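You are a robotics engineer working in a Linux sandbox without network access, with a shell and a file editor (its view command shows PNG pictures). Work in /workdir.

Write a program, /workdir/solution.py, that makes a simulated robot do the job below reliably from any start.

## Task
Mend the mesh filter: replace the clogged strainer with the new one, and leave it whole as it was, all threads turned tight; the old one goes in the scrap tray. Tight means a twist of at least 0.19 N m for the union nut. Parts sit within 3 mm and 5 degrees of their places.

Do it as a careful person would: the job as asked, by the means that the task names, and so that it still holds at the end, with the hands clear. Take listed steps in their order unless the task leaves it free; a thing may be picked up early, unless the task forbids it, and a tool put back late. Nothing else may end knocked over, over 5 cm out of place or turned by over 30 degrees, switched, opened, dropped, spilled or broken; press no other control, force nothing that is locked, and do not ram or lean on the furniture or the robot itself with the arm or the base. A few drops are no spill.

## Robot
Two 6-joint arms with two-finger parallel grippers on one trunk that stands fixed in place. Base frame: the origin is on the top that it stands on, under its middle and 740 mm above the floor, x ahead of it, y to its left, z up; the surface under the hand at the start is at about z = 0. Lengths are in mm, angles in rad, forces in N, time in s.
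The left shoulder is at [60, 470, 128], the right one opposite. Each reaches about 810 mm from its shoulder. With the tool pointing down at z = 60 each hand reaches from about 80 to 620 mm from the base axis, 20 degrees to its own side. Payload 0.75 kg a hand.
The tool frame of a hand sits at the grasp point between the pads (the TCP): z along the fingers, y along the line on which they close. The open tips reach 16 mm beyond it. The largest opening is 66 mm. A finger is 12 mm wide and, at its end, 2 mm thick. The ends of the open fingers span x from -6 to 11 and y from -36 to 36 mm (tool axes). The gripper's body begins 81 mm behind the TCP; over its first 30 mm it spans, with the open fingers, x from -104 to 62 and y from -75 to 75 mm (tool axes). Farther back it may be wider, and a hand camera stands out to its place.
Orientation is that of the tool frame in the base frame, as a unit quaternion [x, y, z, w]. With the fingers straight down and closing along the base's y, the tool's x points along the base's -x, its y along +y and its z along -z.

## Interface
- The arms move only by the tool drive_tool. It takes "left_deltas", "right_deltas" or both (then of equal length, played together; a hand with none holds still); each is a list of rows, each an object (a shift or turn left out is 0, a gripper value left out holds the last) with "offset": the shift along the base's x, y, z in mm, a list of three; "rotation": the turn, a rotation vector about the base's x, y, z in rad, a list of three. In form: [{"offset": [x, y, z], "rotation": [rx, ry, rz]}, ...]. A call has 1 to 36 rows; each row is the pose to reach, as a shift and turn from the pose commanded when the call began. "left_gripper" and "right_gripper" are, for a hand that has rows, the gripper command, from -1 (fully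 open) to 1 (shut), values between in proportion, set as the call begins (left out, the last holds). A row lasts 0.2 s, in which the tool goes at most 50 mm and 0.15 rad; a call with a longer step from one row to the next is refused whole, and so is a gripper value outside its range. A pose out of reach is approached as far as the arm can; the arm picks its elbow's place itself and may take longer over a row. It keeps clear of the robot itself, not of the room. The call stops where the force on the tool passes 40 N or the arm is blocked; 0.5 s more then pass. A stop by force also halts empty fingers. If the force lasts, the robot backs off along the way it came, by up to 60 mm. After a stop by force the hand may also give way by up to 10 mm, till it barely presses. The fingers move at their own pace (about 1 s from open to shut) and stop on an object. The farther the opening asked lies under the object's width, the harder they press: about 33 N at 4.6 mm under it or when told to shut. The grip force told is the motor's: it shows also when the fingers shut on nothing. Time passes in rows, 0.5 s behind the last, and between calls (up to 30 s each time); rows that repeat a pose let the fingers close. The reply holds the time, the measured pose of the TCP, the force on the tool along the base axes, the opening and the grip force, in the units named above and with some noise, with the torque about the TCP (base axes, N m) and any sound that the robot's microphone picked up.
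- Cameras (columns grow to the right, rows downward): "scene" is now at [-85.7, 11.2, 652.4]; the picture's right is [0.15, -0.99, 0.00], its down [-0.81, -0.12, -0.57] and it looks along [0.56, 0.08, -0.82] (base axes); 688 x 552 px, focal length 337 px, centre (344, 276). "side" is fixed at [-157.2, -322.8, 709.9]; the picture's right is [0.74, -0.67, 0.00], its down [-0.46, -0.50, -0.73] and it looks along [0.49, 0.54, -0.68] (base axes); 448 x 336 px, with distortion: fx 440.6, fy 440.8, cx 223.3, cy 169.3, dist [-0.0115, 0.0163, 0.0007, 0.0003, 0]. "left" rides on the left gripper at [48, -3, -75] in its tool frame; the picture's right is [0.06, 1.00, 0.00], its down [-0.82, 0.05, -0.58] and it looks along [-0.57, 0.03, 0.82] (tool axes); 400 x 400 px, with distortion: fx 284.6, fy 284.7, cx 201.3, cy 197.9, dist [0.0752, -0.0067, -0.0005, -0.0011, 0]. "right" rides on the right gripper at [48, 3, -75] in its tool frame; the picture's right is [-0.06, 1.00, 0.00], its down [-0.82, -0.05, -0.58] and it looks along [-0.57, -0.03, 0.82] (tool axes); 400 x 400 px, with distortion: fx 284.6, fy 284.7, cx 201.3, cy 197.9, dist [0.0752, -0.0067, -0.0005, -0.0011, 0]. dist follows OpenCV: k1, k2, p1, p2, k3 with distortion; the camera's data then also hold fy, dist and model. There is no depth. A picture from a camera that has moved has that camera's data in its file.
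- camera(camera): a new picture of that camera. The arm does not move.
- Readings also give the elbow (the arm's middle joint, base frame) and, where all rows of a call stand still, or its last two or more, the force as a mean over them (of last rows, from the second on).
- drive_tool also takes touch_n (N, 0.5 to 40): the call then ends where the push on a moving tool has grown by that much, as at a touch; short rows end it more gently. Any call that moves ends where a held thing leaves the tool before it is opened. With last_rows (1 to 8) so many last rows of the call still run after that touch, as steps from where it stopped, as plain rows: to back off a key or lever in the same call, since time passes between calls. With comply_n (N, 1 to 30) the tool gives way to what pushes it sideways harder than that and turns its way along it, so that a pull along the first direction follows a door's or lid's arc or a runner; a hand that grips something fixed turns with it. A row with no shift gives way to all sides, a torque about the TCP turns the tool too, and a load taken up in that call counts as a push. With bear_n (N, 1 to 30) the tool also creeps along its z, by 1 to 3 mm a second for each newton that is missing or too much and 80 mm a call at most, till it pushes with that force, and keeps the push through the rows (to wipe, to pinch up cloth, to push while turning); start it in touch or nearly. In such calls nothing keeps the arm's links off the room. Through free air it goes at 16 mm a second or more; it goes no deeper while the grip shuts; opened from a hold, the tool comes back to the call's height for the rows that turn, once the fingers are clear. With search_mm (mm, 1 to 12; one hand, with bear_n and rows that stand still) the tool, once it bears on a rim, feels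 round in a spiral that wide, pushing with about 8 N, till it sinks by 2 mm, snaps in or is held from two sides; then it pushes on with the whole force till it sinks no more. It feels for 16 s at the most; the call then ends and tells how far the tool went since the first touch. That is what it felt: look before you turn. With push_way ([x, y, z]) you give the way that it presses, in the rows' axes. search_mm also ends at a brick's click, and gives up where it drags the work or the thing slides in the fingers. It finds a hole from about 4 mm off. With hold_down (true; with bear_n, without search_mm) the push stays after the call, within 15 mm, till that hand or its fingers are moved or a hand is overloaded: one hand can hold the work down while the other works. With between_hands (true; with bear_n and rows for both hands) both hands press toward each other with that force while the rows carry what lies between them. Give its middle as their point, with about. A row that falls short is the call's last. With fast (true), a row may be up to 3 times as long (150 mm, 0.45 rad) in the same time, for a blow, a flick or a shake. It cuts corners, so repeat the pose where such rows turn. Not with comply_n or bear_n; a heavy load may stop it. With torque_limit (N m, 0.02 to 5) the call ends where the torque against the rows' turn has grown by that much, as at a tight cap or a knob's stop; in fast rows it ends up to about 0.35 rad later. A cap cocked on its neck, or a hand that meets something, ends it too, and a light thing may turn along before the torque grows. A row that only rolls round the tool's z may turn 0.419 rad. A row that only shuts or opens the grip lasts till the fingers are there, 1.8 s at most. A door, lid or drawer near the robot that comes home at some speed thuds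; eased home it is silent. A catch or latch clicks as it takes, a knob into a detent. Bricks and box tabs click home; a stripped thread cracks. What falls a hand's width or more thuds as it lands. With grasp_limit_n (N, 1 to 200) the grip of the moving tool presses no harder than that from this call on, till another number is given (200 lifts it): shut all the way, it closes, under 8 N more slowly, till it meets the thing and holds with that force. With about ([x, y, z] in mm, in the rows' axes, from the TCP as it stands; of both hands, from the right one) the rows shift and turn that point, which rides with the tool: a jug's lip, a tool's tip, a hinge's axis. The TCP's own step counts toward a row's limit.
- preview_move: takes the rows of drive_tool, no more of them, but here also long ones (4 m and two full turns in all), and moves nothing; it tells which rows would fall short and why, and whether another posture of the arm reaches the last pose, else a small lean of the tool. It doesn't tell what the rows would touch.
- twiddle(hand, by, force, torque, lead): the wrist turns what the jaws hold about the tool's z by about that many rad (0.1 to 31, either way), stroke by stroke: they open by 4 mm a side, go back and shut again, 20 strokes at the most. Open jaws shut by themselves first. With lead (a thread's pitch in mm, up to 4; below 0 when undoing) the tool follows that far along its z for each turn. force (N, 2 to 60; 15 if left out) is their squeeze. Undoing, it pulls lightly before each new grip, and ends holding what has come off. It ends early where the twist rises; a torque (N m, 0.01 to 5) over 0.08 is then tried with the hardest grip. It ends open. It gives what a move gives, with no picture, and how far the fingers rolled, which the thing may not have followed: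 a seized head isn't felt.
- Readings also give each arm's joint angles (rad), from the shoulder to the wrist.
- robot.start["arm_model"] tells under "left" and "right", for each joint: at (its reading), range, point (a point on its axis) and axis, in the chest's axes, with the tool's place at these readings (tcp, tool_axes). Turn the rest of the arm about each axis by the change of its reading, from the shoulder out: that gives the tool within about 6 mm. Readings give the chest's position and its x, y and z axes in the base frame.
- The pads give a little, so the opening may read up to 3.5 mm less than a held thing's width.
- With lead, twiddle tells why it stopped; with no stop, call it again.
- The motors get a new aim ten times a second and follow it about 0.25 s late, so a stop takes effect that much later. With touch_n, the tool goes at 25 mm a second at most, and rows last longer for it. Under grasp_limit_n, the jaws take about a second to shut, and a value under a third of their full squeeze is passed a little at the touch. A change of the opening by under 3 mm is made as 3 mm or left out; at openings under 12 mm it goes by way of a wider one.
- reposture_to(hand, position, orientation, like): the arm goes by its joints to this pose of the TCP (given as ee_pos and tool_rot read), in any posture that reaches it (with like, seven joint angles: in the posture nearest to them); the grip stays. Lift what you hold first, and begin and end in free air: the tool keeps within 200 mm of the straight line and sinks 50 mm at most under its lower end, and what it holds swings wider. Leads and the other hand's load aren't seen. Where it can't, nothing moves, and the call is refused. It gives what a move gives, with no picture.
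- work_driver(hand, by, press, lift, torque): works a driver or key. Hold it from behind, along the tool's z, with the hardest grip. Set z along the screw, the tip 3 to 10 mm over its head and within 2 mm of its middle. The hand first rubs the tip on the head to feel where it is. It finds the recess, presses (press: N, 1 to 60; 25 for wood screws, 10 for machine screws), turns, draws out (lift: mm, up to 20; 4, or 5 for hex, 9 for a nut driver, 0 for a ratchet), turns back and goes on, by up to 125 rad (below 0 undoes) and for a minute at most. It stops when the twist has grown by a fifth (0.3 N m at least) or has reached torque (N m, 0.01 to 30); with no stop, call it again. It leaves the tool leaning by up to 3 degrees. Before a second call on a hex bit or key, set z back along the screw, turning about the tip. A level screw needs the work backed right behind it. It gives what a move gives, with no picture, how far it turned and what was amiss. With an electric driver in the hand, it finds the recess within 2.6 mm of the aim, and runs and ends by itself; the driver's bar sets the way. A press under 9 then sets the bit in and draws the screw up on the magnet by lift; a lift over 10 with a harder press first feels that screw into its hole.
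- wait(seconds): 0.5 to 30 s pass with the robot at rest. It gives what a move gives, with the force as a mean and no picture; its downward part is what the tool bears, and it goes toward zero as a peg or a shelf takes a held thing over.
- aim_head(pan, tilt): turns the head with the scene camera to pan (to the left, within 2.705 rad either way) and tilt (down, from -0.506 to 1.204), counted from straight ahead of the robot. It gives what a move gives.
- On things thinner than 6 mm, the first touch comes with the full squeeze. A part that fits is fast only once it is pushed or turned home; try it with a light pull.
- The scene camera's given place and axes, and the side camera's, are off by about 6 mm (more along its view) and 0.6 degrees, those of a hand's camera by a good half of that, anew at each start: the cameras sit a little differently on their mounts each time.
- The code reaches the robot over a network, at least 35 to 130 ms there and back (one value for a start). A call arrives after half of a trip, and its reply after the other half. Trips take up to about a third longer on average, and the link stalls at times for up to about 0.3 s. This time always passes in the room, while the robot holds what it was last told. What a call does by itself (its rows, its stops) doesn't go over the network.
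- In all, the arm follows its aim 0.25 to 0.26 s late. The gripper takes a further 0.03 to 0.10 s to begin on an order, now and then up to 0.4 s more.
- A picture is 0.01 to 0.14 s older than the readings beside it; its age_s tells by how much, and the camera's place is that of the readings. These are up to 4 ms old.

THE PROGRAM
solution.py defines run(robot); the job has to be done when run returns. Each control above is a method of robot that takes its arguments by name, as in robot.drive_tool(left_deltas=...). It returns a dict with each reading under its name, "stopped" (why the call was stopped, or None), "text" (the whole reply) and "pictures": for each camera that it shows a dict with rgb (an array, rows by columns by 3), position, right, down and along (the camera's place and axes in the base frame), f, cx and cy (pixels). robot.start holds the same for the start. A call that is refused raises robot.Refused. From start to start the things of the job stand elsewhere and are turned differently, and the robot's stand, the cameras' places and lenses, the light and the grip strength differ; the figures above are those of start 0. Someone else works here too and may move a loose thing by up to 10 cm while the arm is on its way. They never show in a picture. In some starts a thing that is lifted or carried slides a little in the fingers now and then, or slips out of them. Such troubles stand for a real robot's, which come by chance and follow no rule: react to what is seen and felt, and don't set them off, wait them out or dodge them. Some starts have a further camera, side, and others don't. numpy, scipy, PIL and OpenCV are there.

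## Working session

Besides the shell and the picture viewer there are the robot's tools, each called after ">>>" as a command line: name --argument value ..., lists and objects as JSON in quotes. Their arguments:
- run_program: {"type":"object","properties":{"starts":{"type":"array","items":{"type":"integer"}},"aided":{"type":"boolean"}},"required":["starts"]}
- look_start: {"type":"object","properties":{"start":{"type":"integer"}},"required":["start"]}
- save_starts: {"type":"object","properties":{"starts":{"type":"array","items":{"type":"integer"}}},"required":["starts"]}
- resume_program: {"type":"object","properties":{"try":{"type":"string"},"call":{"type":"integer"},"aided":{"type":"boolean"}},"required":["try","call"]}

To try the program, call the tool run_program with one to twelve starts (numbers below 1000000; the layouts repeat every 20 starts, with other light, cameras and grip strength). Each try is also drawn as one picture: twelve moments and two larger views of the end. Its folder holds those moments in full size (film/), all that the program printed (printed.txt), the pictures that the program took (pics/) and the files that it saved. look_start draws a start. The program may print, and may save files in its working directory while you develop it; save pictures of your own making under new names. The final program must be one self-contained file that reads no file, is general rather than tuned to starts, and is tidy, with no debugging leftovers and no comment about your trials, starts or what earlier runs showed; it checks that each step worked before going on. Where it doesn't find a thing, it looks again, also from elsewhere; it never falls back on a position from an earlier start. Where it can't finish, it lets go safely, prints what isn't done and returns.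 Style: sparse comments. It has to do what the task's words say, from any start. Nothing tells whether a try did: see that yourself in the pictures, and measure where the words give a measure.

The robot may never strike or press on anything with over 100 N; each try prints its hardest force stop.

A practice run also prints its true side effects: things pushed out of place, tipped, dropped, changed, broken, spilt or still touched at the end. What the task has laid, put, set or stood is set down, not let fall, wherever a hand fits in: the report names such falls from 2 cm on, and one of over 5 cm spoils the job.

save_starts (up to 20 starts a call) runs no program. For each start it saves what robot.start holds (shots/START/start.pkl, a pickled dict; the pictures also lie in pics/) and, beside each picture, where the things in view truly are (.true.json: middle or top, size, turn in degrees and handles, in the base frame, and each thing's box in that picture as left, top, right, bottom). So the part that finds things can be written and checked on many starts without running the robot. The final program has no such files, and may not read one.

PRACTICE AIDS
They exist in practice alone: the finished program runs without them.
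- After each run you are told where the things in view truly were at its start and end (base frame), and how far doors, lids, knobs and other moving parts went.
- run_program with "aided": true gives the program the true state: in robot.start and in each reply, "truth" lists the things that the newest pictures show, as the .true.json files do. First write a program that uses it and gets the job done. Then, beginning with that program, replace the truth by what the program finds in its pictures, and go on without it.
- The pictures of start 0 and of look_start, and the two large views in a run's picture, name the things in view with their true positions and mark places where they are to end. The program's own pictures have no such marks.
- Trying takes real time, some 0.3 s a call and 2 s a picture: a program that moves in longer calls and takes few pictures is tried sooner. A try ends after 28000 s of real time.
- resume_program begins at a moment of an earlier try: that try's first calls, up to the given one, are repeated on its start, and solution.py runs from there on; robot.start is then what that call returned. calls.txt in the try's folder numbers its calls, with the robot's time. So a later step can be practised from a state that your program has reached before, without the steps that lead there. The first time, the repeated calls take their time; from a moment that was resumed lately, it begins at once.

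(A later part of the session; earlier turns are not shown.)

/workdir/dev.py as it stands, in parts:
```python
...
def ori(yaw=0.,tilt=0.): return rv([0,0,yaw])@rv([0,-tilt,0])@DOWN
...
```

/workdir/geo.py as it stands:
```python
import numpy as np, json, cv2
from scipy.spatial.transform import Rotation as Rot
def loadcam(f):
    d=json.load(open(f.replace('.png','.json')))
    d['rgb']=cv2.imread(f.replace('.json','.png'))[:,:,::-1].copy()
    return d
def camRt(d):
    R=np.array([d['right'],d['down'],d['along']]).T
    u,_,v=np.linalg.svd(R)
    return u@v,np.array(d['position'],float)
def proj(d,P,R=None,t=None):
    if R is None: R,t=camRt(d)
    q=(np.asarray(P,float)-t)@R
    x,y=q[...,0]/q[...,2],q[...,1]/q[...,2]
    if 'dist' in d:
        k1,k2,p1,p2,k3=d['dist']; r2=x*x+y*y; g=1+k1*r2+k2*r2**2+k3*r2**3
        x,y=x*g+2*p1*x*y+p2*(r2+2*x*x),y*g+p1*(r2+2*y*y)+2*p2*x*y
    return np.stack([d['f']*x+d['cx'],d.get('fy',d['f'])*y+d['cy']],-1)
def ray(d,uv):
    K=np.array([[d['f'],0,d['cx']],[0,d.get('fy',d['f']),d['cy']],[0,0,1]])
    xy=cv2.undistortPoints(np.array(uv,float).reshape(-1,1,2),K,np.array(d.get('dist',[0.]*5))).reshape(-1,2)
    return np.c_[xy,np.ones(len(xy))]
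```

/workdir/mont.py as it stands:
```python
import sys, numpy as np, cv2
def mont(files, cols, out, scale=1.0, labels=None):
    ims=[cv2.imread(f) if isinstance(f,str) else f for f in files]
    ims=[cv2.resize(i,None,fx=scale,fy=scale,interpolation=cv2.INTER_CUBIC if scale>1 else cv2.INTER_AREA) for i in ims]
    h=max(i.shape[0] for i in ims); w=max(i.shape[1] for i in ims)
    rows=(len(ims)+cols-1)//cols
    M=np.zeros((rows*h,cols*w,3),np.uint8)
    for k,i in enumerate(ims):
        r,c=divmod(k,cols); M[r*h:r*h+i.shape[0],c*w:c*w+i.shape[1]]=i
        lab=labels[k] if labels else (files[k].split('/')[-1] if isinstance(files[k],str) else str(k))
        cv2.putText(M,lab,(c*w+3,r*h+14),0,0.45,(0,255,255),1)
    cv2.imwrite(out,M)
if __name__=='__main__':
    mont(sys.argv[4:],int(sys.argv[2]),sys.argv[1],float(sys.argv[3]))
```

View /workdir/v/a.png

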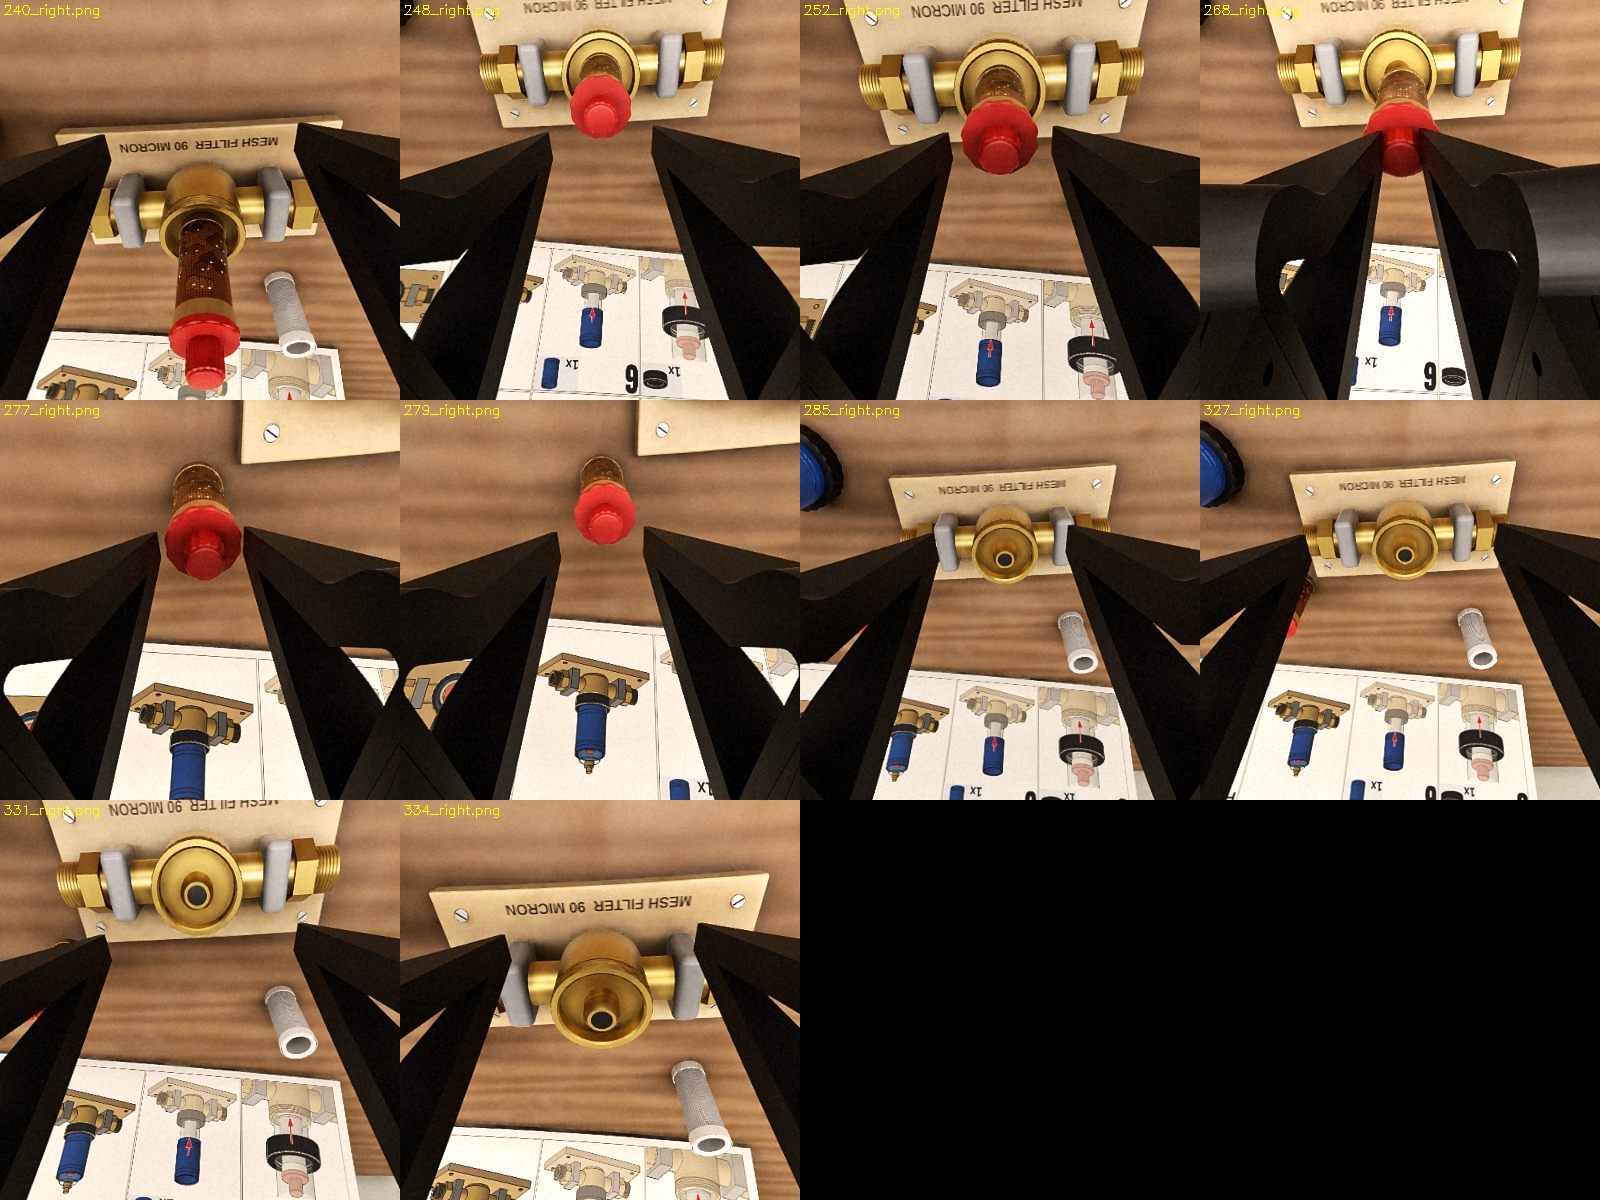

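```bash
cd /workdir; python3 -c "
import pickle,json,glob,numpy as np
s=pickle.load(open('shots/3/start.pkl','rb'))
print([k for k in s])
print(json.dumps(s['arm_model']))
s=pickle.load(open('shots/11/start.pkl','rb'))
print(json.dumps(s['arm_model']['right']))
sz={}
for i in range(20):
    t=json.load(open(f'shots/{i}/pics/000_scene.true.json'))['things']
    s=pickle.load(open(f'shots/{i}/start.pkl','rb'))
    d={x['name']:x for x in t}
    for x in t: sz.setdefault(x['name'],set()).add(tuple(x['size']))
    print(i,'F',d['union nut']['centre'][:2],'N',d['new strainer']['centre'][:2],'T',d['scrap tray']['centre'][:2],d['scrap tray']['yaw'],'L',d['filter leaflet']['centre'][:2],d['filter leaflet']['yaw'],s['chest position'],s['head pan, tilt'],s['left_ee_pos'],s['right_ee_pos'])
print(sz)
"; head -30 runs/010_start3/calls.txt; tail -5 runs/010_start3/calls.txt
```

```text
['stopped', 'text', 'time', 'left_ee_pos', 'left_tool_rot', 'left_force', 'left_wrist_torque', 'left_width', 'left_finger_force', 'left_joint angles', 'left_elbow', 'right_ee_pos', 'right_tool_rot', 'right_force', 'right_wrist_torque', 'right_width', 'right_finger_force', 'right_joint angles', 'right_elbow', 'chest position', 'chest axes', 'head pan, tilt', 'pictures', 'arm_model']
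{"left": {"at": [0.00244, -0.03857, 0.00017, 1.37392, -0.00367, 1.82247, -0.00297], "range": [[-3.05433, 3.05433], [-1.81514, 1.22173], [0.0, 0.0], [0.03491, 3.10669], [-3.05433, 3.05433], [-1.8326, 2.19911], [-3.05433, 3.05433]], "point": [[60.0, 470.0, -48.0], [60.0, 470.0, 0.0], [60.0, 470.0, 0.0], [108.0, 469.9, 302.1], [302.4, 469.4, 348.8], [399.7, 469.2, 372.1], [398.0, 469.5, 267.4]], "axis": [[0.0, 0.0, -1.0], [0.0025, 1.0, 0.0], [0.0, 0.0, 0.0], [0.0025, 1.0, 0.0], [-0.9724, 0.0024, -0.2333], [0.0016, 1.0, 0.0035], [0.0163, -0.0035, 0.9999]], "slides": [false, false, false, false, false, false, false], "tcp": [396.5, 469.9, 172.4], "tool_axes": [[-0.9999, 0.0037, 0.0155], [0.0038, 1.0, 0.0035], [-0.0155, 0.0035, -0.9999]]}, "right": {"at": [0.53756, -0.20665, 0.0, 1.53397, 0.00052, 1.82719, 0.53634], "range": [[-3.05433, 3.05433], [-1.81514, 1.22173], [0.0, 0.0], [0.03491, 3.10669], [-3.05433, 3.05433], [-1.8326, 2.19911], [-3.05433, 3.05433]], "point": [[60.0, -470.0, -48.0], [60.0, -470.0, 0.0], [60.0, -470.0, 0.0], [57.2, -471.7, 305.9], [223.9, -372.3, 354.1], [307.3, -322.6, 378.2], [306.1, -323.2, 273.5]], "axis": [[0.0, 0.0, 1.0], [-0.5121, 0.8589, 0.0], [0.0, 0.0, 0.0], [-0.5121, 0.8589, 0.0], [0.8336, 0.497, 0.2412], [-0.5122, 0.8588, 0.0006], [-0.0113, -0.0061, -0.9999]], "slides": [false, false, false, false, false, false, false], "tcp": [305.1, -323.8, 178.5], "tool_axes": [[-0.9999, -0.0007, 0.0105], [-0.0007, 1.0, -0.0061], [-0.0105, -0.0061, -0.9999]]}}
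{"at": [1.07373, 0.60598, 0.0, 0.38624, 0.00244, 2.15077, 1.06919], "range": [[-3.05433, 3.05433], [-1.81514, 1.22173], [0.0, 0.0], [0.03491, 3.10669], [-3.05433, 3.05433], [-1.8326, 2.19911], [-3.05433, 3.05433]], "point": [[60.0, -470.0, -48.0], [60.0, -470.0, 0.0], [60.0, -470.0, 0.0], [164.8, -276.8, 212.7], [244.7, -129.6, 322.0], [284.6, -56.0, 376.7], [284.3, -56.0, 272.0]], "axis": [[0.0, 0.0, 1.0], [-0.879, 0.4769, 0.0], [0.0, 0.0, 0.0], [-0.879, 0.4769, 0.0], [0.3993, 0.736, 0.5467], [-0.8796, 0.4757, 0.002], [-0.0025, -0.0004, -1.0]], "slides": [false, false, false, false, false, false, false], "tcp": [284.2, -56.1, 177.0], "tool_axes": [[-1.0, -0.0051, 0.0017], [-0.0051, 1.0, -0.0004], [-0.0017, -0.0004, -1.0]]}
0 F [330.0, 0.0] N [319.0, -149.0] T [289.0, 256.0] -100.0 L [535.0, 89.0] -89.0 [0.2, -0.0, 128.0] [0.15, 0.965] [302.8, 182.5, 306.3] [269.0, -104.6, 304.9]
1 F [280.0, -100.0] N [191.0, -180.0] T [256.0, 201.0] -101.0 L [446.0, -183.0] -91.0 [-0.0, 0.1, 128.0] [0.173, 1.04] [397.2, 470.8, 301.1] [289.0, -203.8, 305.9]
2 F [330.0, 0.0] N [261.0, -160.0] T [361.0, 263.0] -64.0 L [605.0, -9.0] -96.0 [0.1, 0.2, 128.0] [0.323, 1.025] [310.6, 169.1, 305.6] [265.1, -114.0, 305.4]
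1 2.2 s drive_tool
2 3.1 s drive_tool
3 4.1 s drive_tool
4 4.2 s camera
5 5.3 s drive_tool
6 6.3 s drive_tool
7 7.2 s drive_tool
8 7.3 s camera
9 8.8 s drive_tool
10 9.8 s drive_tool
11 10.8 s drive_tool
12 10.9 s camera
13 12.1 s drive_tool
14 13.1 s drive_tool
15 14.1 s drive_tool
16 14.1 s camera
17 15.3 s drive_tool
18 16.3 s drive_tool
19 17.3 s drive_tool
20 18.2 s drive_tool
21 19.2 s drive_tool
22 20.2 s drive_tool
23 21.2 s drive_tool
24 22.2 s drive_tool
25 23.1 s drive_tool
26 24.1 s drive_tool
27 25.1 s drive_tool
28 26.1 s drive_tool
29 26.2 s camera
30 27.6 s drive_tool
289 306.4 s drive_tool
290 306.5 s camera
291 307.9 s drive_tool
292 308.8 s drive_tool
293 308.9 s cameraTraceback (most recent call last):
  File "<string>", line 14, in <module>
    print(i,'F',d['union nut']['centre'][:2],'N',d['new strainer']['centre'][:2],'T',d['scrap tray']['centre'][:2],d['scrap tray']['yaw'],'L',d['filter leaflet']['centre'][:2],d['filter leaflet']['yaw'],s['chest position'],s['head pan, tilt'],s['left_ee_pos'],s['right_ee_pos'])
                                                                                     ~^^^^^^^^^^^^^^
KeyError: 'scrap tray'
```

```bash
cd /workdir; python3 -c "
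import pickle,json,glob,numpy as np
sz={};TR={}
for i in range(20):
    d={}
    for f in glob.glob(f'shots/{i}/pics/*.true.json'):
        for x in json.load(open(f))['things']: d[x['name']]=x
    s=pickle.load(open(f'shots/{i}/start.pkl','rb'))
    for x in d.values(): sz.setdefault(x['name'],set()).add(tuple(x['size']))
    T=d['sieve scrap']
    TR[i]=dict(F=d['union nut']['centre'][:2],N=d['new strainer']['centre'][:2],T=T['top'][:2],Tyaw=T['yaw'],L=d['filter leaflet']['centre'][:2],Lyaw=d['filter leaflet']['yaw'])
    print(i,TR[i],s['head pan, tilt'],s['left_ee_pos'],s['right_ee_pos'])
print(sz)
json.dump(TR,open('layouts.json','w'))
"; python3 mont.py v/a.png 5 0.55 shots/{0,1,2,3,4,5,6,7,8,9,10,11,12,13,14,15,16,17,18,19}/pics/000_scene.png
```

```text
0 {'F': [330.0, 0.0], 'N': [319.0, -149.0], 'T': [289.0, 256.0], 'Tyaw': -100.0, 'L': [535.0, 89.0], 'Lyaw': -89.0} [0.15, 0.965] [302.8, 182.5, 306.3] [269.0, -104.6, 304.9]
1 {'F': [280.0, -100.0], 'N': [191.0, -180.0], 'T': [256.0, 201.0], 'Tyaw': -101.0, 'L': [446.0, -183.0], 'Lyaw': -91.0} [0.173, 1.04] [397.2, 470.8, 301.1] [289.0, -203.8, 305.9]
2 {'F': [330.0, 0.0], 'N': [261.0, -160.0], 'T': [361.0, 263.0], 'Tyaw': -64.0, 'L': [605.0, -9.0], 'Lyaw': -96.0} [0.323, 1.025] [310.6, 169.1, 305.6] [265.1, -114.0, 305.4]
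3 {'F': [280.0, -150.0], 'N': [392.0, -83.0], 'T': [158.0, 96.0], 'Tyaw': -107.0, 'L': [559.0, -234.0], 'Lyaw': -101.0} [-0.005, 0.958] [396.7, 469.8, 300.3] [305.1, -323.9, 306.3]
4 {'F': [330.0, 0.0], 'N': [411.0, -201.0], 'T': [266.0, 202.0], 'Tyaw': -110.0, 'L': [557.0, 110.0], 'Lyaw': -76.0} [0.141, 1.134] [260.8, 123.3, 305.1] [310.7, -167.4, 305.9]
5 {'F': [230.0, -100.0], 'N': [62.0, -125.0], 'T': [104.0, 156.0], 'Tyaw': -58.0, 'L': [403.0, -31.0], 'Lyaw': -88.0} [0.197, 1.147] [397.2, 469.6, 300.7] [311.0, -279.0, 306.7]
6 {'F': [330.0, -50.0], 'N': [177.0, -134.0], 'T': [252.0, 170.0], 'Tyaw': -95.0, 'L': [540.0, 84.0], 'Lyaw': -87.0} [-0.124, 0.855] [266.4, 110.8, 305.3] [300.0, -186.1, 306.0]
7 {'F': [230.0, 0.0], 'N': [245.0, -249.0], 'T': [120.0, 250.0], 'Tyaw': -61.0, 'L': [442.0, -103.0], 'Lyaw': -77.0} [0.051, 1.182] [259.5, 127.9, 305.0] [258.9, -127.2, 305.7]Traceback (most recent call last):
  File "<string>", line 11, in <module>
    TR[i]=dict(F=d['union nut']['centre'][:2],N=d['new strainer']['centre'][:2],T=T['top'][:2],Tyaw=T['yaw'],L=d['filter leaflet']['centre'][:2],Lyaw=d['filter leaflet']['yaw'])
                                                                                                               ~^^^^^^^^^^^^^^^^^^
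KeyError: 'filter leaflet'
```

View /workdir/v/a.png

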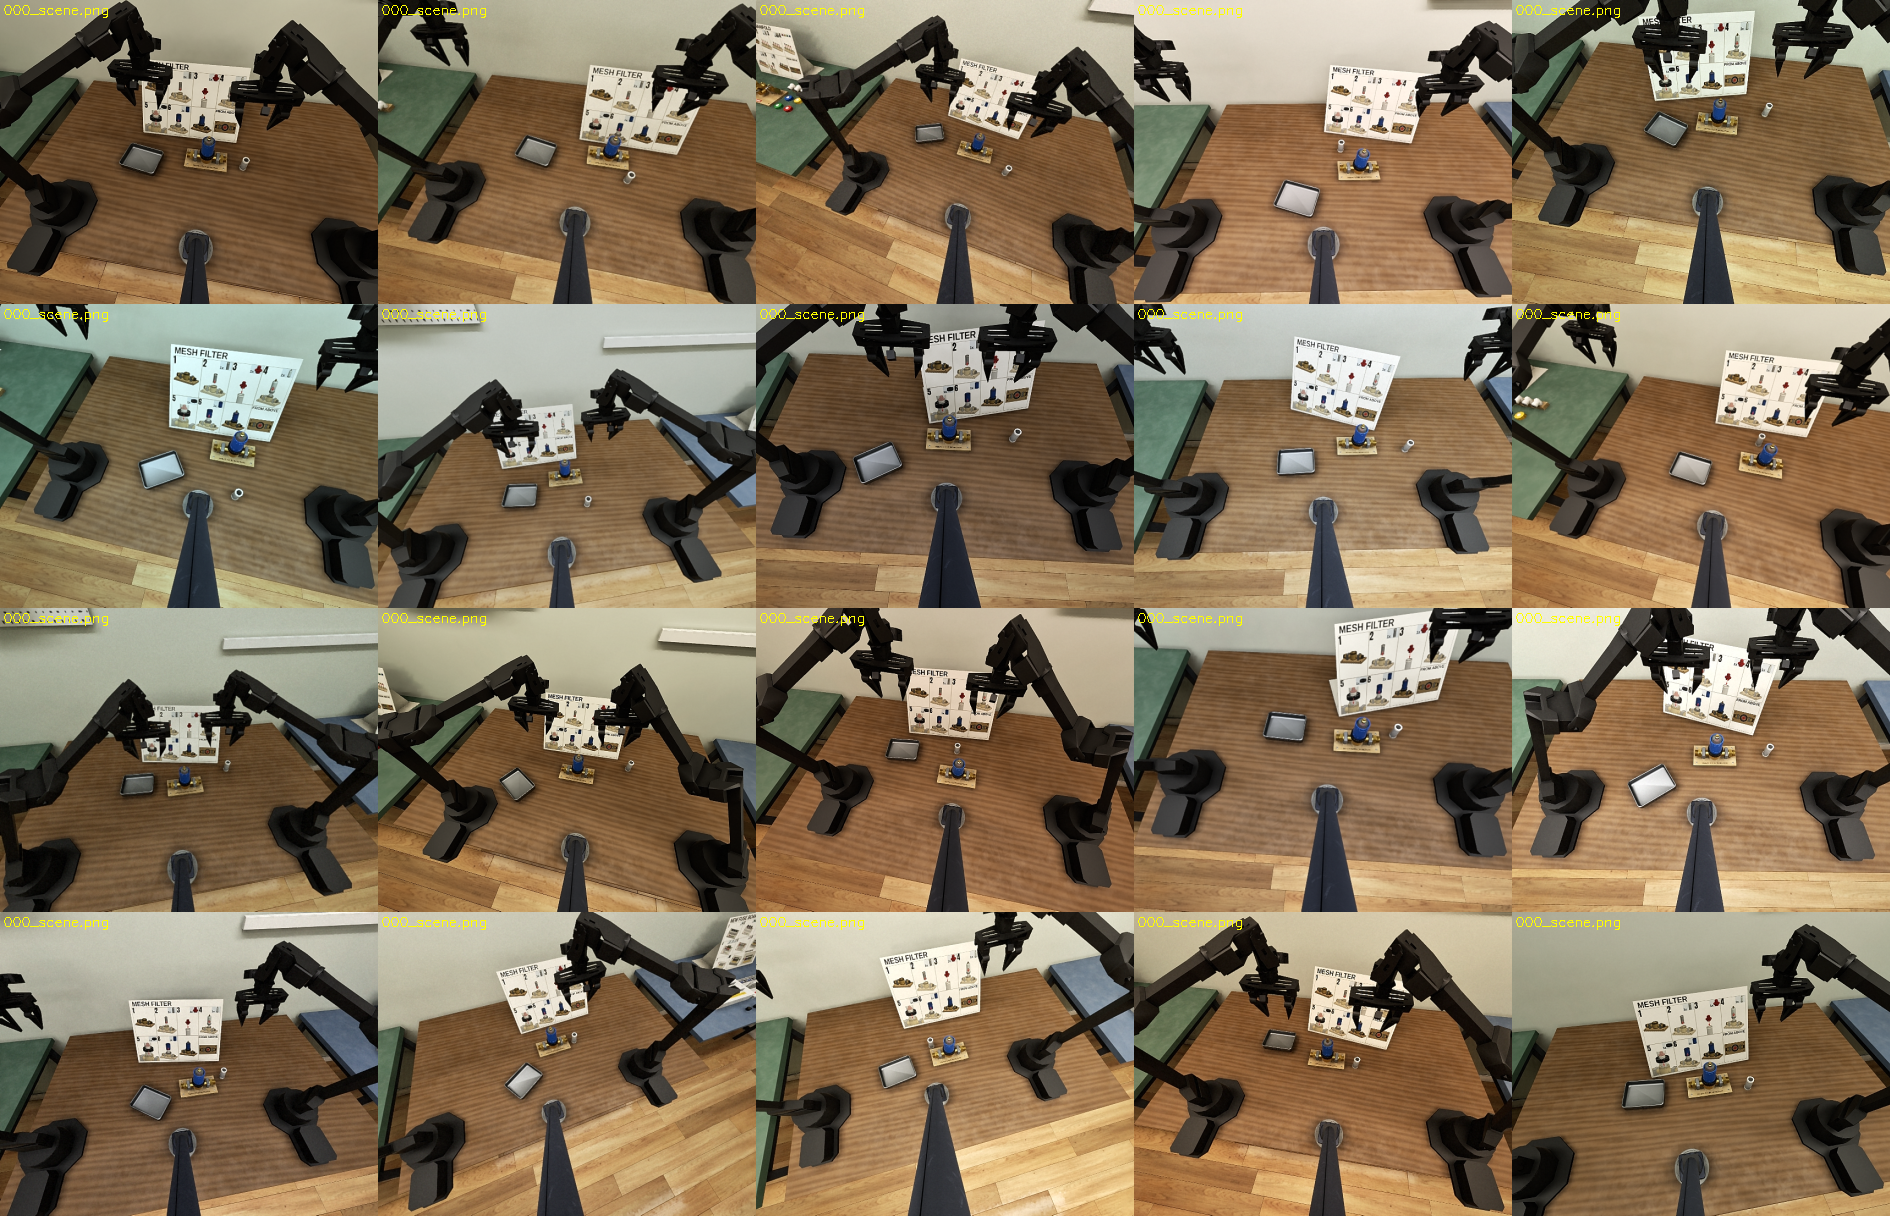

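```bash
cd /workdir; python3 -c "
import pickle,json,glob,numpy as np
sz={};TR={}
for i in range(20):
    d={}
    for f in glob.glob(f'shots/{i}/pics/*.true.json'):
        for x in json.load(open(f))['things']: d[x['name']]=x
    s=pickle.load(open(f'shots/{i}/start.pkl','rb'))
    for x in d.values(): sz.setdefault(x['name'],set()).add(tuple(x['size']))
    T=d['sieve scrap'];L=d.get('filter leaflet',dict(centre=[0,0],yaw=None))
    TR[i]=dict(F=d['union nut']['centre'][:2],N=d['new strainer']['centre'][:2],T=T['top'][:2],Tyaw=T['yaw'],L=L['centre'][:2],Lyaw=L['yaw'])
    p=s['pictures']
    print(i,*TR[i].values(),s['head pan, tilt'],s['left_ee_pos'],s['right_ee_pos'],p['scene']['f'],p['scene']['rgb'].shape,p['right']['f'],p['right']['rgb'].shape,p['right'].get('dist'))
print(sz)
json.dump(TR,open('layouts.json','w'))
"
cat > kin.py <<'E'
import numpy as np
from scipy.spatial.transform import Rotation as Rot
def rv(v): return Rot.from_rotvec(v).as_matrix()
def lg(R): return Rot.from_matrix(R).as_rotvec()
def orth(M):
    u,_,v=np.linalg.svd(np.array(M,float)); return u@v
class Chain:
    def __init__(s,start,h):
        m=start['arm_model'][h];C=orth(np.array(start['chest axes']).T);c=np.array(start['chest position'])
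        s.use=[i for i,a in enumerate(m['axis']) if np.linalg.norm(a)>.5]
        s.q0=np.array(m['at'])[s.use];s.lim=np.array(m['range'])[s.use]
        s.pt=np.array(m['point'])[s.use]@C.T+c
        a=np.array(m['axis'])[s.use]@C.T;s.ax=a/np.linalg.norm(a,axis=1,keepdims=True)
        s.p0=C@m['tcp']+c;s.R0=C@orth(np.array(m['tool_axes']).T)
    def fk(s,q):
        R=np.eye(3);t=np.zeros(3);pts=[];axs=[]
        for p,a,r in zip(s.pt,s.ax,Rot.from_rotvec(s.ax*(q-s.q0)[:,None]).as_matrix()):
            pts.append(R@p+t);axs.append(R@a)
            t=t+R@(p-r@p);R=R@r
        p=R@s.p0+t;pts=np.array(pts);axs=np.array(axs)
        s.pts,s.axs=pts,axs
        return p,R@s.R0,np.vstack([np.cross(axs,p-pts).T,axs.T])
    def ik(s,p,R,q):
        W=np.r_[1,1,1,200,200,200.]
        for _ in range(60):
            p1,R1,J=s.fk(q);e=np.r_[p-p1,lg(R@R1.T)]*W
            if np.linalg.norm(e)<.01: break
            J=J*W[:,None];d=np.linalg.solve(J.T@J+np.eye(6)*4,J.T@e)
            q=np.clip(q+d/max(1,abs(d).max()/.3),*s.lim.T)
        return q,np.linalg.norm(e)
E
python3 -c "
from kin import *
import pickle
np.set_printoptions(precision=2,suppress=True,linewidth=200)
s=pickle.load(open('shots/3/start.pkl','rb'));c=Chain(s,'right')
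for e in pickle.load(open('runs/010_start3/log.pkl','rb'))[::3]:
    L=e['last'];q=np.array(L['right_joint angles'])[c.use];p,R,J=c.fk(q)
    print(p-L['right_ee_pos'],np.degrees(lg(R@Rot.from_quat(L['right_tool_rot']).as_matrix().T)))
"
```

```text
0 [330.0, 0.0] [319.0, -149.0] [289.0, 256.0] -100.0 [535.0, 89.0] -89.0 [0.15, 0.965] [302.8, 182.5, 306.3] [269.0, -104.6, 304.9] 337.0 (552, 688, 3) 284.6 (400, 400, 3) [ 0.0752 -0.0067 -0.0005 -0.0011  0.    ]
1 [280.0, -100.0] [191.0, -180.0] [256.0, 201.0] -101.0 [446.0, -183.0] -91.0 [0.173, 1.04] [397.2, 470.8, 301.1] [289.0, -203.8, 305.9] 313.5 (552, 688, 3) 284.6 (400, 400, 3) [ 0.0752 -0.0067 -0.0005 -0.0011  0.    ]
2 [330.0, 0.0] [261.0, -160.0] [361.0, 263.0] -64.0 [605.0, -9.0] -96.0 [0.323, 1.025] [310.6, 169.1, 305.6] [265.1, -114.0, 305.4] 267.5 (552, 688, 3) 284.6 (400, 400, 3) [ 0.0752 -0.0067 -0.0005 -0.0011  0.    ]
3 [280.0, -150.0] [392.0, -83.0] [158.0, 96.0] -107.0 [559.0, -234.0] -101.0 [-0.005, 0.958] [396.7, 469.8, 300.3] [305.1, -323.9, 306.3] 317.1 (552, 688, 3) 284.6 (400, 400, 3) [ 0.0752 -0.0067 -0.0005 -0.0011  0.    ]
4 [330.0, 0.0] [411.0, -201.0] [266.0, 202.0] -110.0 [557.0, 110.0] -76.0 [0.141, 1.134] [260.8, 123.3, 305.1] [310.7, -167.4, 305.9] 317.3 (552, 688, 3) 284.6 (400, 400, 3) [ 0.0752 -0.0067 -0.0005 -0.0011  0.    ]
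5 [230.0, -100.0] [62.0, -125.0] [104.0, 156.0] -58.0 [403.0, -31.0] -88.0 [0.197, 1.147] [397.2, 469.6, 300.7] [311.0, -279.0, 306.7] 322.9 (552, 688, 3) 284.6 (400, 400, 3) [ 0.0752 -0.0067 -0.0005 -0.0011  0.    ]
6 [330.0, -50.0] [177.0, -134.0] [252.0, 170.0] -95.0 [540.0, 84.0] -87.0 [-0.124, 0.855] [266.4, 110.8, 305.3] [300.0, -186.1, 306.0] 262.6 (552, 688, 3) 284.6 (400, 400, 3) [ 0.0752 -0.0067 -0.0005 -0.0011  0.    ]
7 [230.0, 0.0] [245.0, -249.0] [120.0, 250.0] -61.0 [442.0, -103.0] -77.0 [0.051, 1.182] [259.5, 127.9, 305.0] [258.9, -127.2, 305.7] 337.7 (552, 688, 3) 284.6 (400, 400, 3) [ 0.0752 -0.0067 -0.0005 -0.0011  0.    ]
8 [280.0, -150.0] [261.0, -362.0] [202.0, 108.0] -87.0 [0, 0] None [-0.019, 1.096] [396.6, 470.5, 301.7] [347.9, -473.2, 306.6] 303.8 (552, 688, 3) 284.6 (400, 400, 3) [ 0.0752 -0.0067 -0.0005 -0.0011  0.    ]
9 [280.0, -150.0] [388.0, -136.0] [198.0, 124.0] -96.0 [563.0, -136.0] -89.0 [0.223, 1.044] [397.2, 469.4, 300.9] [279.8, -216.1, 306.1] 315.0 (552, 688, 3) 284.6 (400, 400, 3) [ 0.0752 -0.0067 -0.0005 -0.0011  0.    ]
10 [330.0, -50.0] [405.0, -282.0] [367.0, 175.0] -93.0 [584.0, -58.0] -100.0 [-0.141, 0.843] [280.1, 68.0, 305.3] [303.9, -180.0, 305.5] 282.1 (552, 688, 3) 284.6 (400, 400, 3) [ 0.0752 -0.0067 -0.0005 -0.0011  0.    ]
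11 [330.0, 50.0] [418.0, -204.0] [208.0, 317.0] -123.0 [562.0, 61.0] -88.0 [0.211, 0.902] [290.4, 202.2, 305.6] [284.2, -56.1, 305.0] 276.0 (552, 688, 3) 284.6 (400, 400, 3) [ 0.0752 -0.0067 -0.0005 -0.0011  0.    ]
12 [180.0, 0.0] [312.0, 17.0] [274.0, 278.0] -86.0 [495.0, 77.0] -88.0 [0.168, 1.08] [273.9, 224.5, 340.0] [282.8, -58.8, 304.8] 274.7 (552, 688, 3) 284.6 (400, 400, 3) [ 0.0752 -0.0067 -0.0005 -0.0011  0.    ]
13 [230.0, -100.0] [267.0, -240.0] [270.0, 171.0] -94.0 [484.0, -211.0] -75.0 [0.059, 1.199] [300.8, 470.4, 324.8] [317.0, -272.1, 306.5] 339.6 (552, 688, 3) 284.6 (400, 400, 3) [ 0.0752 -0.0067 -0.0005 -0.0011  0.    ]
14 [230.0, -50.0] [243.0, -260.0] [100.0, 184.0] -57.0 [486.0, -47.0] -107.0 [0.014, 1.129] [281.8, 63.1, 304.8] [304.9, -179.3, 305.8] 317.9 (552, 688, 3) 284.6 (400, 400, 3) [ 0.0752 -0.0067 -0.0005 -0.0011  0.    ]
15 [230.0, -100.0] [268.0, -228.0] [181.0, 114.0] -123.0 [483.0, -40.0] -97.0 [-0.141, 0.948] [396.9, 471.0, 301.0] [302.9, -288.5, 306.4] 277.0 (552, 688, 3) 284.6 (400, 400, 3) [ 0.0752 -0.0067 -0.0005 -0.0011  0.    ]
16 [330.0, -100.0] [324.0, -217.0] [187.0, 87.0] -56.0 [573.0, -162.0] -88.0 [-0.358, 1.114] [300.8, 470.4, 325.0] [282.9, -211.2, 306.8] 257.2 (552, 688, 3) 284.6 (400, 400, 3) [ 0.0752 -0.0067 -0.0005 -0.0011  0.    ]
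17 [180.0, -100.0] [246.0, -28.0] [148.0, 149.0] -81.0 [480.0, -120.0] -90.0 [-0.257, 1.201] [397.3, 469.6, 300.9] [307.5, -283.6, 306.6] 259.0 (552, 688, 3) 284.6 (400, 400, 3) [ 0.0752 -0.0067 -0.0005 -0.0011  0.    ]
18 [330.0, 50.0] [314.0, -85.0] [403.0, 301.0] -91.0 [562.0, -46.0] -100.0 [0.138, 1.005] [287.9, 206.0, 305.6] [276.4, -84.4, 304.6] 285.7 (552, 688, 3) 284.6 (400, 400, 3) [ 0.0752 -0.0067 -0.0005 -0.0011  0.    ]
19 [280.0, -100.0] [251.0, -251.0] [274.0, 147.0] -94.0 [463.0, -78.0] -86.0 [-0.148, 0.93] [300.3, 469.8, 324.7] [308.6, -282.4, 306.4] 344.5 (552, 688, 3) 284.6 (400, 400, 3) [ 0.0752 -0.0067 -0.0005 -0.0011  0.    ]
{'new strainer': {(26.0, 26.0, 62.0)}, 'swirl plug': {(28.0, 28.0, 25.0)}, 'filter bowl': {(45.0, 45.0, 106.0)}, 'light guard sleeve': {(46.0, 46.0, 66.0)}, 'union nut': {(58.0, 58.0, 18.0)}, 'sieve scrap': {(144.0, 104.0)}, 'scrap tray': {(150.0, 110.0, 30.0)}, 'filter leaflet': {(420.0, 193.0, 265.0)}, 'clogged strainer': {(26.0, 26.0, 62.0)}}
[-0.36  0.18 -0.15] [ 0.03 -0.12  0.11]
[ 0.03 -0.37 -0.09] [-0.11  0.01 -0.13]
[-0.15 -0.09  0.12] [-0.    0.02 -0.11]
[ 0.27 -0.07  0.43] [0.06 0.   0.07]
[-0.05  0.27 -0.15] [ 0.05 -0.09  0.09]
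[-0.19 -0.14 -0.21] [-0.04  0.   -0.13]
[ 0.1  -0.37  0.34] [ 0.08  0.09 -0.04]
[-0.41 -0.09  0.01] [0.05 0.11 0.1 ]
[-0.04 -0.18  0.09] [-0.05  0.02 -0.04]
[-0.34 -0.09 -0.07] [-0.08  0.03  0.11]
```

```bash
cd /workdir; cat > solution.py <<'E'
import sys; sys.path.insert(0,'/workdir')
import numpy as np,pickle
from kin import *
from geo import *
from dev import ori
def run(robot):
    S=robot.start;st={'last':S};log=[]
    F=np.array([t for t in S['truth'] if t['name']=='union nut'][0]['centre'][:2]+[0.])
    ch={h:Chain(S,h) for h in('left','right')}
    rd=lambda h:(np.array(st['last'][h+'_ee_pos']),Rot.from_quat(st['last'][h+'_tool_rot']).as_matrix())
    cmd={h:rd(h) for h in ch}
    def to(h,p,R,tag='',extra=0):
        p0,R0=cmd[h];d=p-p0;r=lg(R@R0.T)
        n=int(max(1,np.ceil(np.linalg.norm(d)/35),np.ceil(np.linalg.norm(r)/.12)))
        rows=[dict(offset=list(d*(i+1)/n),rotation=list(r*(i+1)/n)) for i in range(n)]
        L=st['last']=robot.drive_tool(**{h+'_deltas':rows+rows[-1:]*extra});cmd[h]=(p,R)
        log.append(dict(h=h,tag=tag,cmd=(p,R),L={k:v for k,v in L.items() if k!='pictures'}))
        if L['stopped']: print(L['stopped'])
    rng=np.random.default_rng(1)
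    for h in ch:
        to(h,np.array([280,400*(1 if h=='left' else -1),300.]),ori())
    for h in ('right','left'):
        c=ch[h];home=cmd[h]
        p,R=rd(h);d=S['pictures'][h];Rc,tc=camRt(d)
        p0,R0=np.array(S[h+'_ee_pos']),Rot.from_quat(S[h+'_tool_rot']).as_matrix()
        Rm,tm=R0.T@Rc,R0.T@(tc-p0)
        sh=c.pt[1];az=np.arctan2(*(F-sh)[1::-1]);q=c.q0
        k=0
        while k<22:
            yaw=az+rng.uniform(-1.3,1.3);tilt=rng.choice([0,0,0,rng.uniform(0,.5)])
            R=rv([0,0,az])@rv([0,-tilt,0])@rv([0,0,yaw-az])@ori()
            if k%4==3: R=ori(az+rng.uniform(-.3,.3),rng.uniform(.3,.9))@rv([0,0,np.pi*rng.choice([-.9,.9])])
            look=R@Rm@np.array([rng.uniform(-.15,.15),rng.uniform(-.5,-.2),1]);look/=np.linalg.norm(look)
            p=F+[0,0,10]-look*rng.uniform(230,340)-R@tm
            if p[2]<195 or p[0]>F[0]+50 or p[0]<130: continue
            q1,e=c.ik(p,R,c.q0)
            if e>.1 or (np.minimum(q1-c.lim[:,0],c.lim[:,1]-q1)<.08).any() or abs(q1[3])>1.5: continue
            if abs(q1[5]-q[5])>2.9:
                to(h,cmd[h][0]*.5+p*.5+[0,0,0],rv([0,0,az])@rv([0,-.4,0])@ori())
            q=q1
            to(h,p,R,'view',extra=1);log[-1]['pic']=robot.camera(camera=h)['pictures'][h];k+=1
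        p=sh+np.array([np.cos(az),np.sin(az),0])*400;p[2]=230
        to(h,p,ori(az));q,e=c.ik(p,ori(az),c.q0)
        for j in range(6):
            for a in [.02,.04,.03,.02,.01,0,-.01,-.02,-.04,-.03,-.02,-.01,0]:
                q1=q.copy();q1[j]+=a*(1 if j<3 else 1.5);to(h,*c.fk(q1)[:2],'j%d'%j)
        to(h,*home)
    pickle.dump(dict(log=log,F=F,start=S),open('log.pkl','wb'))
E
```

```text
(no output)
```

>>> run_program --starts '[2,10,12]' --aided true

```text
start 2: the program ran to its end; ended at 317 s after 258 calls; force stops 0; side effects: none; picture: runs/011_start2/film.png
truly, at the start (base frame, mm): new strainer middle [261.0, -160.0, 31.0], turned 100.0 degrees; swirl plug middle [330.0, 0.0, 117.0], turned -90.0 degrees; filter bowl middle [330.0, 0.0, 103.0], turned -90.0 degrees; light guard sleeve middle [330.0, 0.0, 99.0], turned -90.0 degrees; union nut middle [330.0, 0.0, 57.0], turned -90.0 degrees; sieve scrap top [361.0, 263.0, 4.0], turned -64.0 degrees; scrap tray middle [361.0, 263.0, 15.0], turned -64.0 degrees; filter leaflet middle [605.0, -9.0, 133.0], turned -96.0 degrees
truly, at the end (base frame, mm): new strainer middle [261.0, -160.0, 31.0], turned 100.0 degrees; swirl plug middle [330.0, 0.0, 117.0], turned -90.0 degrees; filter bowl middle [330.0, 0.0, 103.0], turned -90.0 degrees; light guard sleeve middle [330.0, 0.0, 99.0], turned -90.0 degrees; union nut middle [330.0, 0.0, 57.0], turned -90.0 degrees; clogged strainer middle [330.0, 0.0, 81.0], turned -90.0 degrees; sieve scrap top [361.0, 263.0, 4.0], turned -64.0 degrees; scrap tray middle [361.0, 263.0, 15.0], turned -64.0 degrees

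start 10: the program ran to its end; ended at 314 s after 258 calls; force stops 0; side effects: none; picture: runs/011_start10/film.png
truly, at the start (base frame, mm): new strainer middle [405.0, -282.0, 31.0], turned 105.0 degrees; swirl plug middle [330.0, -50.0, 117.0], turned -90.0 degrees; filter bowl middle [330.0, -50.0, 103.0], turned -90.0 degrees; light guard sleeve middle [330.0, -50.0, 99.0], turned -90.0 degrees; union nut middle [330.0, -50.0, 57.0], turned -90.0 degrees; sieve scrap top [367.0, 175.0, 4.0], turned -93.0 degrees; scrap tray middle [367.0, 175.0, 15.0], turned -93.0 degrees; filter leaflet middle [584.0, -58.0, 133.0], turned -100.0 degrees
truly, at the end (base frame, mm): new strainer middle [405.0, -282.0, 31.0], turned 105.0 degrees; swirl plug middle [330.0, -50.0, 117.0], turned -90.0 degrees; filter bowl middle [330.0, -50.0, 103.0], turned -90.0 degrees; light guard sleeve middle [330.0, -50.0, 99.0], turned -90.0 degrees; union nut middle [330.0, -50.0, 57.0], turned -90.0 degrees; sieve scrap top [367.0, 175.0, 4.0], turned -93.0 degrees; scrap tray middle [367.0, 175.0, 15.0], turned -93.0 degrees

start 12: the program ran to its end; ended at 305 s after 259 calls; force stops 0; side effects: none; picture: runs/011_start12/film.png
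truly, at the start (base frame, mm): new strainer middle [312.0, 17.0, 31.0], turned 171.0 degrees; swirl plug middle [180.0, 0.0, 117.0], turned -90.0 degrees; filter bowl middle [180.0, 0.0, 103.0], turned -90.0 degrees; light guard sleeve middle [180.0, 0.0, 99.0], turned -90.0 degrees; union nut middle [180.0, 0.0, 57.0], turned -90.0 degrees; sieve scrap top [274.0, 278.0, 4.0], turned -86.0 degrees; filter leaflet middle [495.0, 77.0, 133.0], turned -88.0 degrees; scrap tray middle [274.0, 278.0, 15.0], turned -86.0 degrees
truly, at the end (base frame, mm): new strainer middle [312.0, 17.0, 31.0], turned 171.0 degrees; swirl plug middle [180.0, 0.0, 117.0], turned -90.0 degrees; filter bowl middle [180.0, 0.0, 103.0], turned -90.0 degrees; light guard sleeve middle [180.0, 0.0, 99.0], turned -90.0 degrees; union nut middle [180.0, 0.0, 57.0], turned -90.0 degrees; sieve scrap top [274.0, 278.0, 4.0], turned -86.0 degrees; scrap tray middle [274.0, 278.0, 15.0], turned -86.0 degrees; filter leaflet middle [495.0, 77.0, 133.0], turned -88.0 degrees
```

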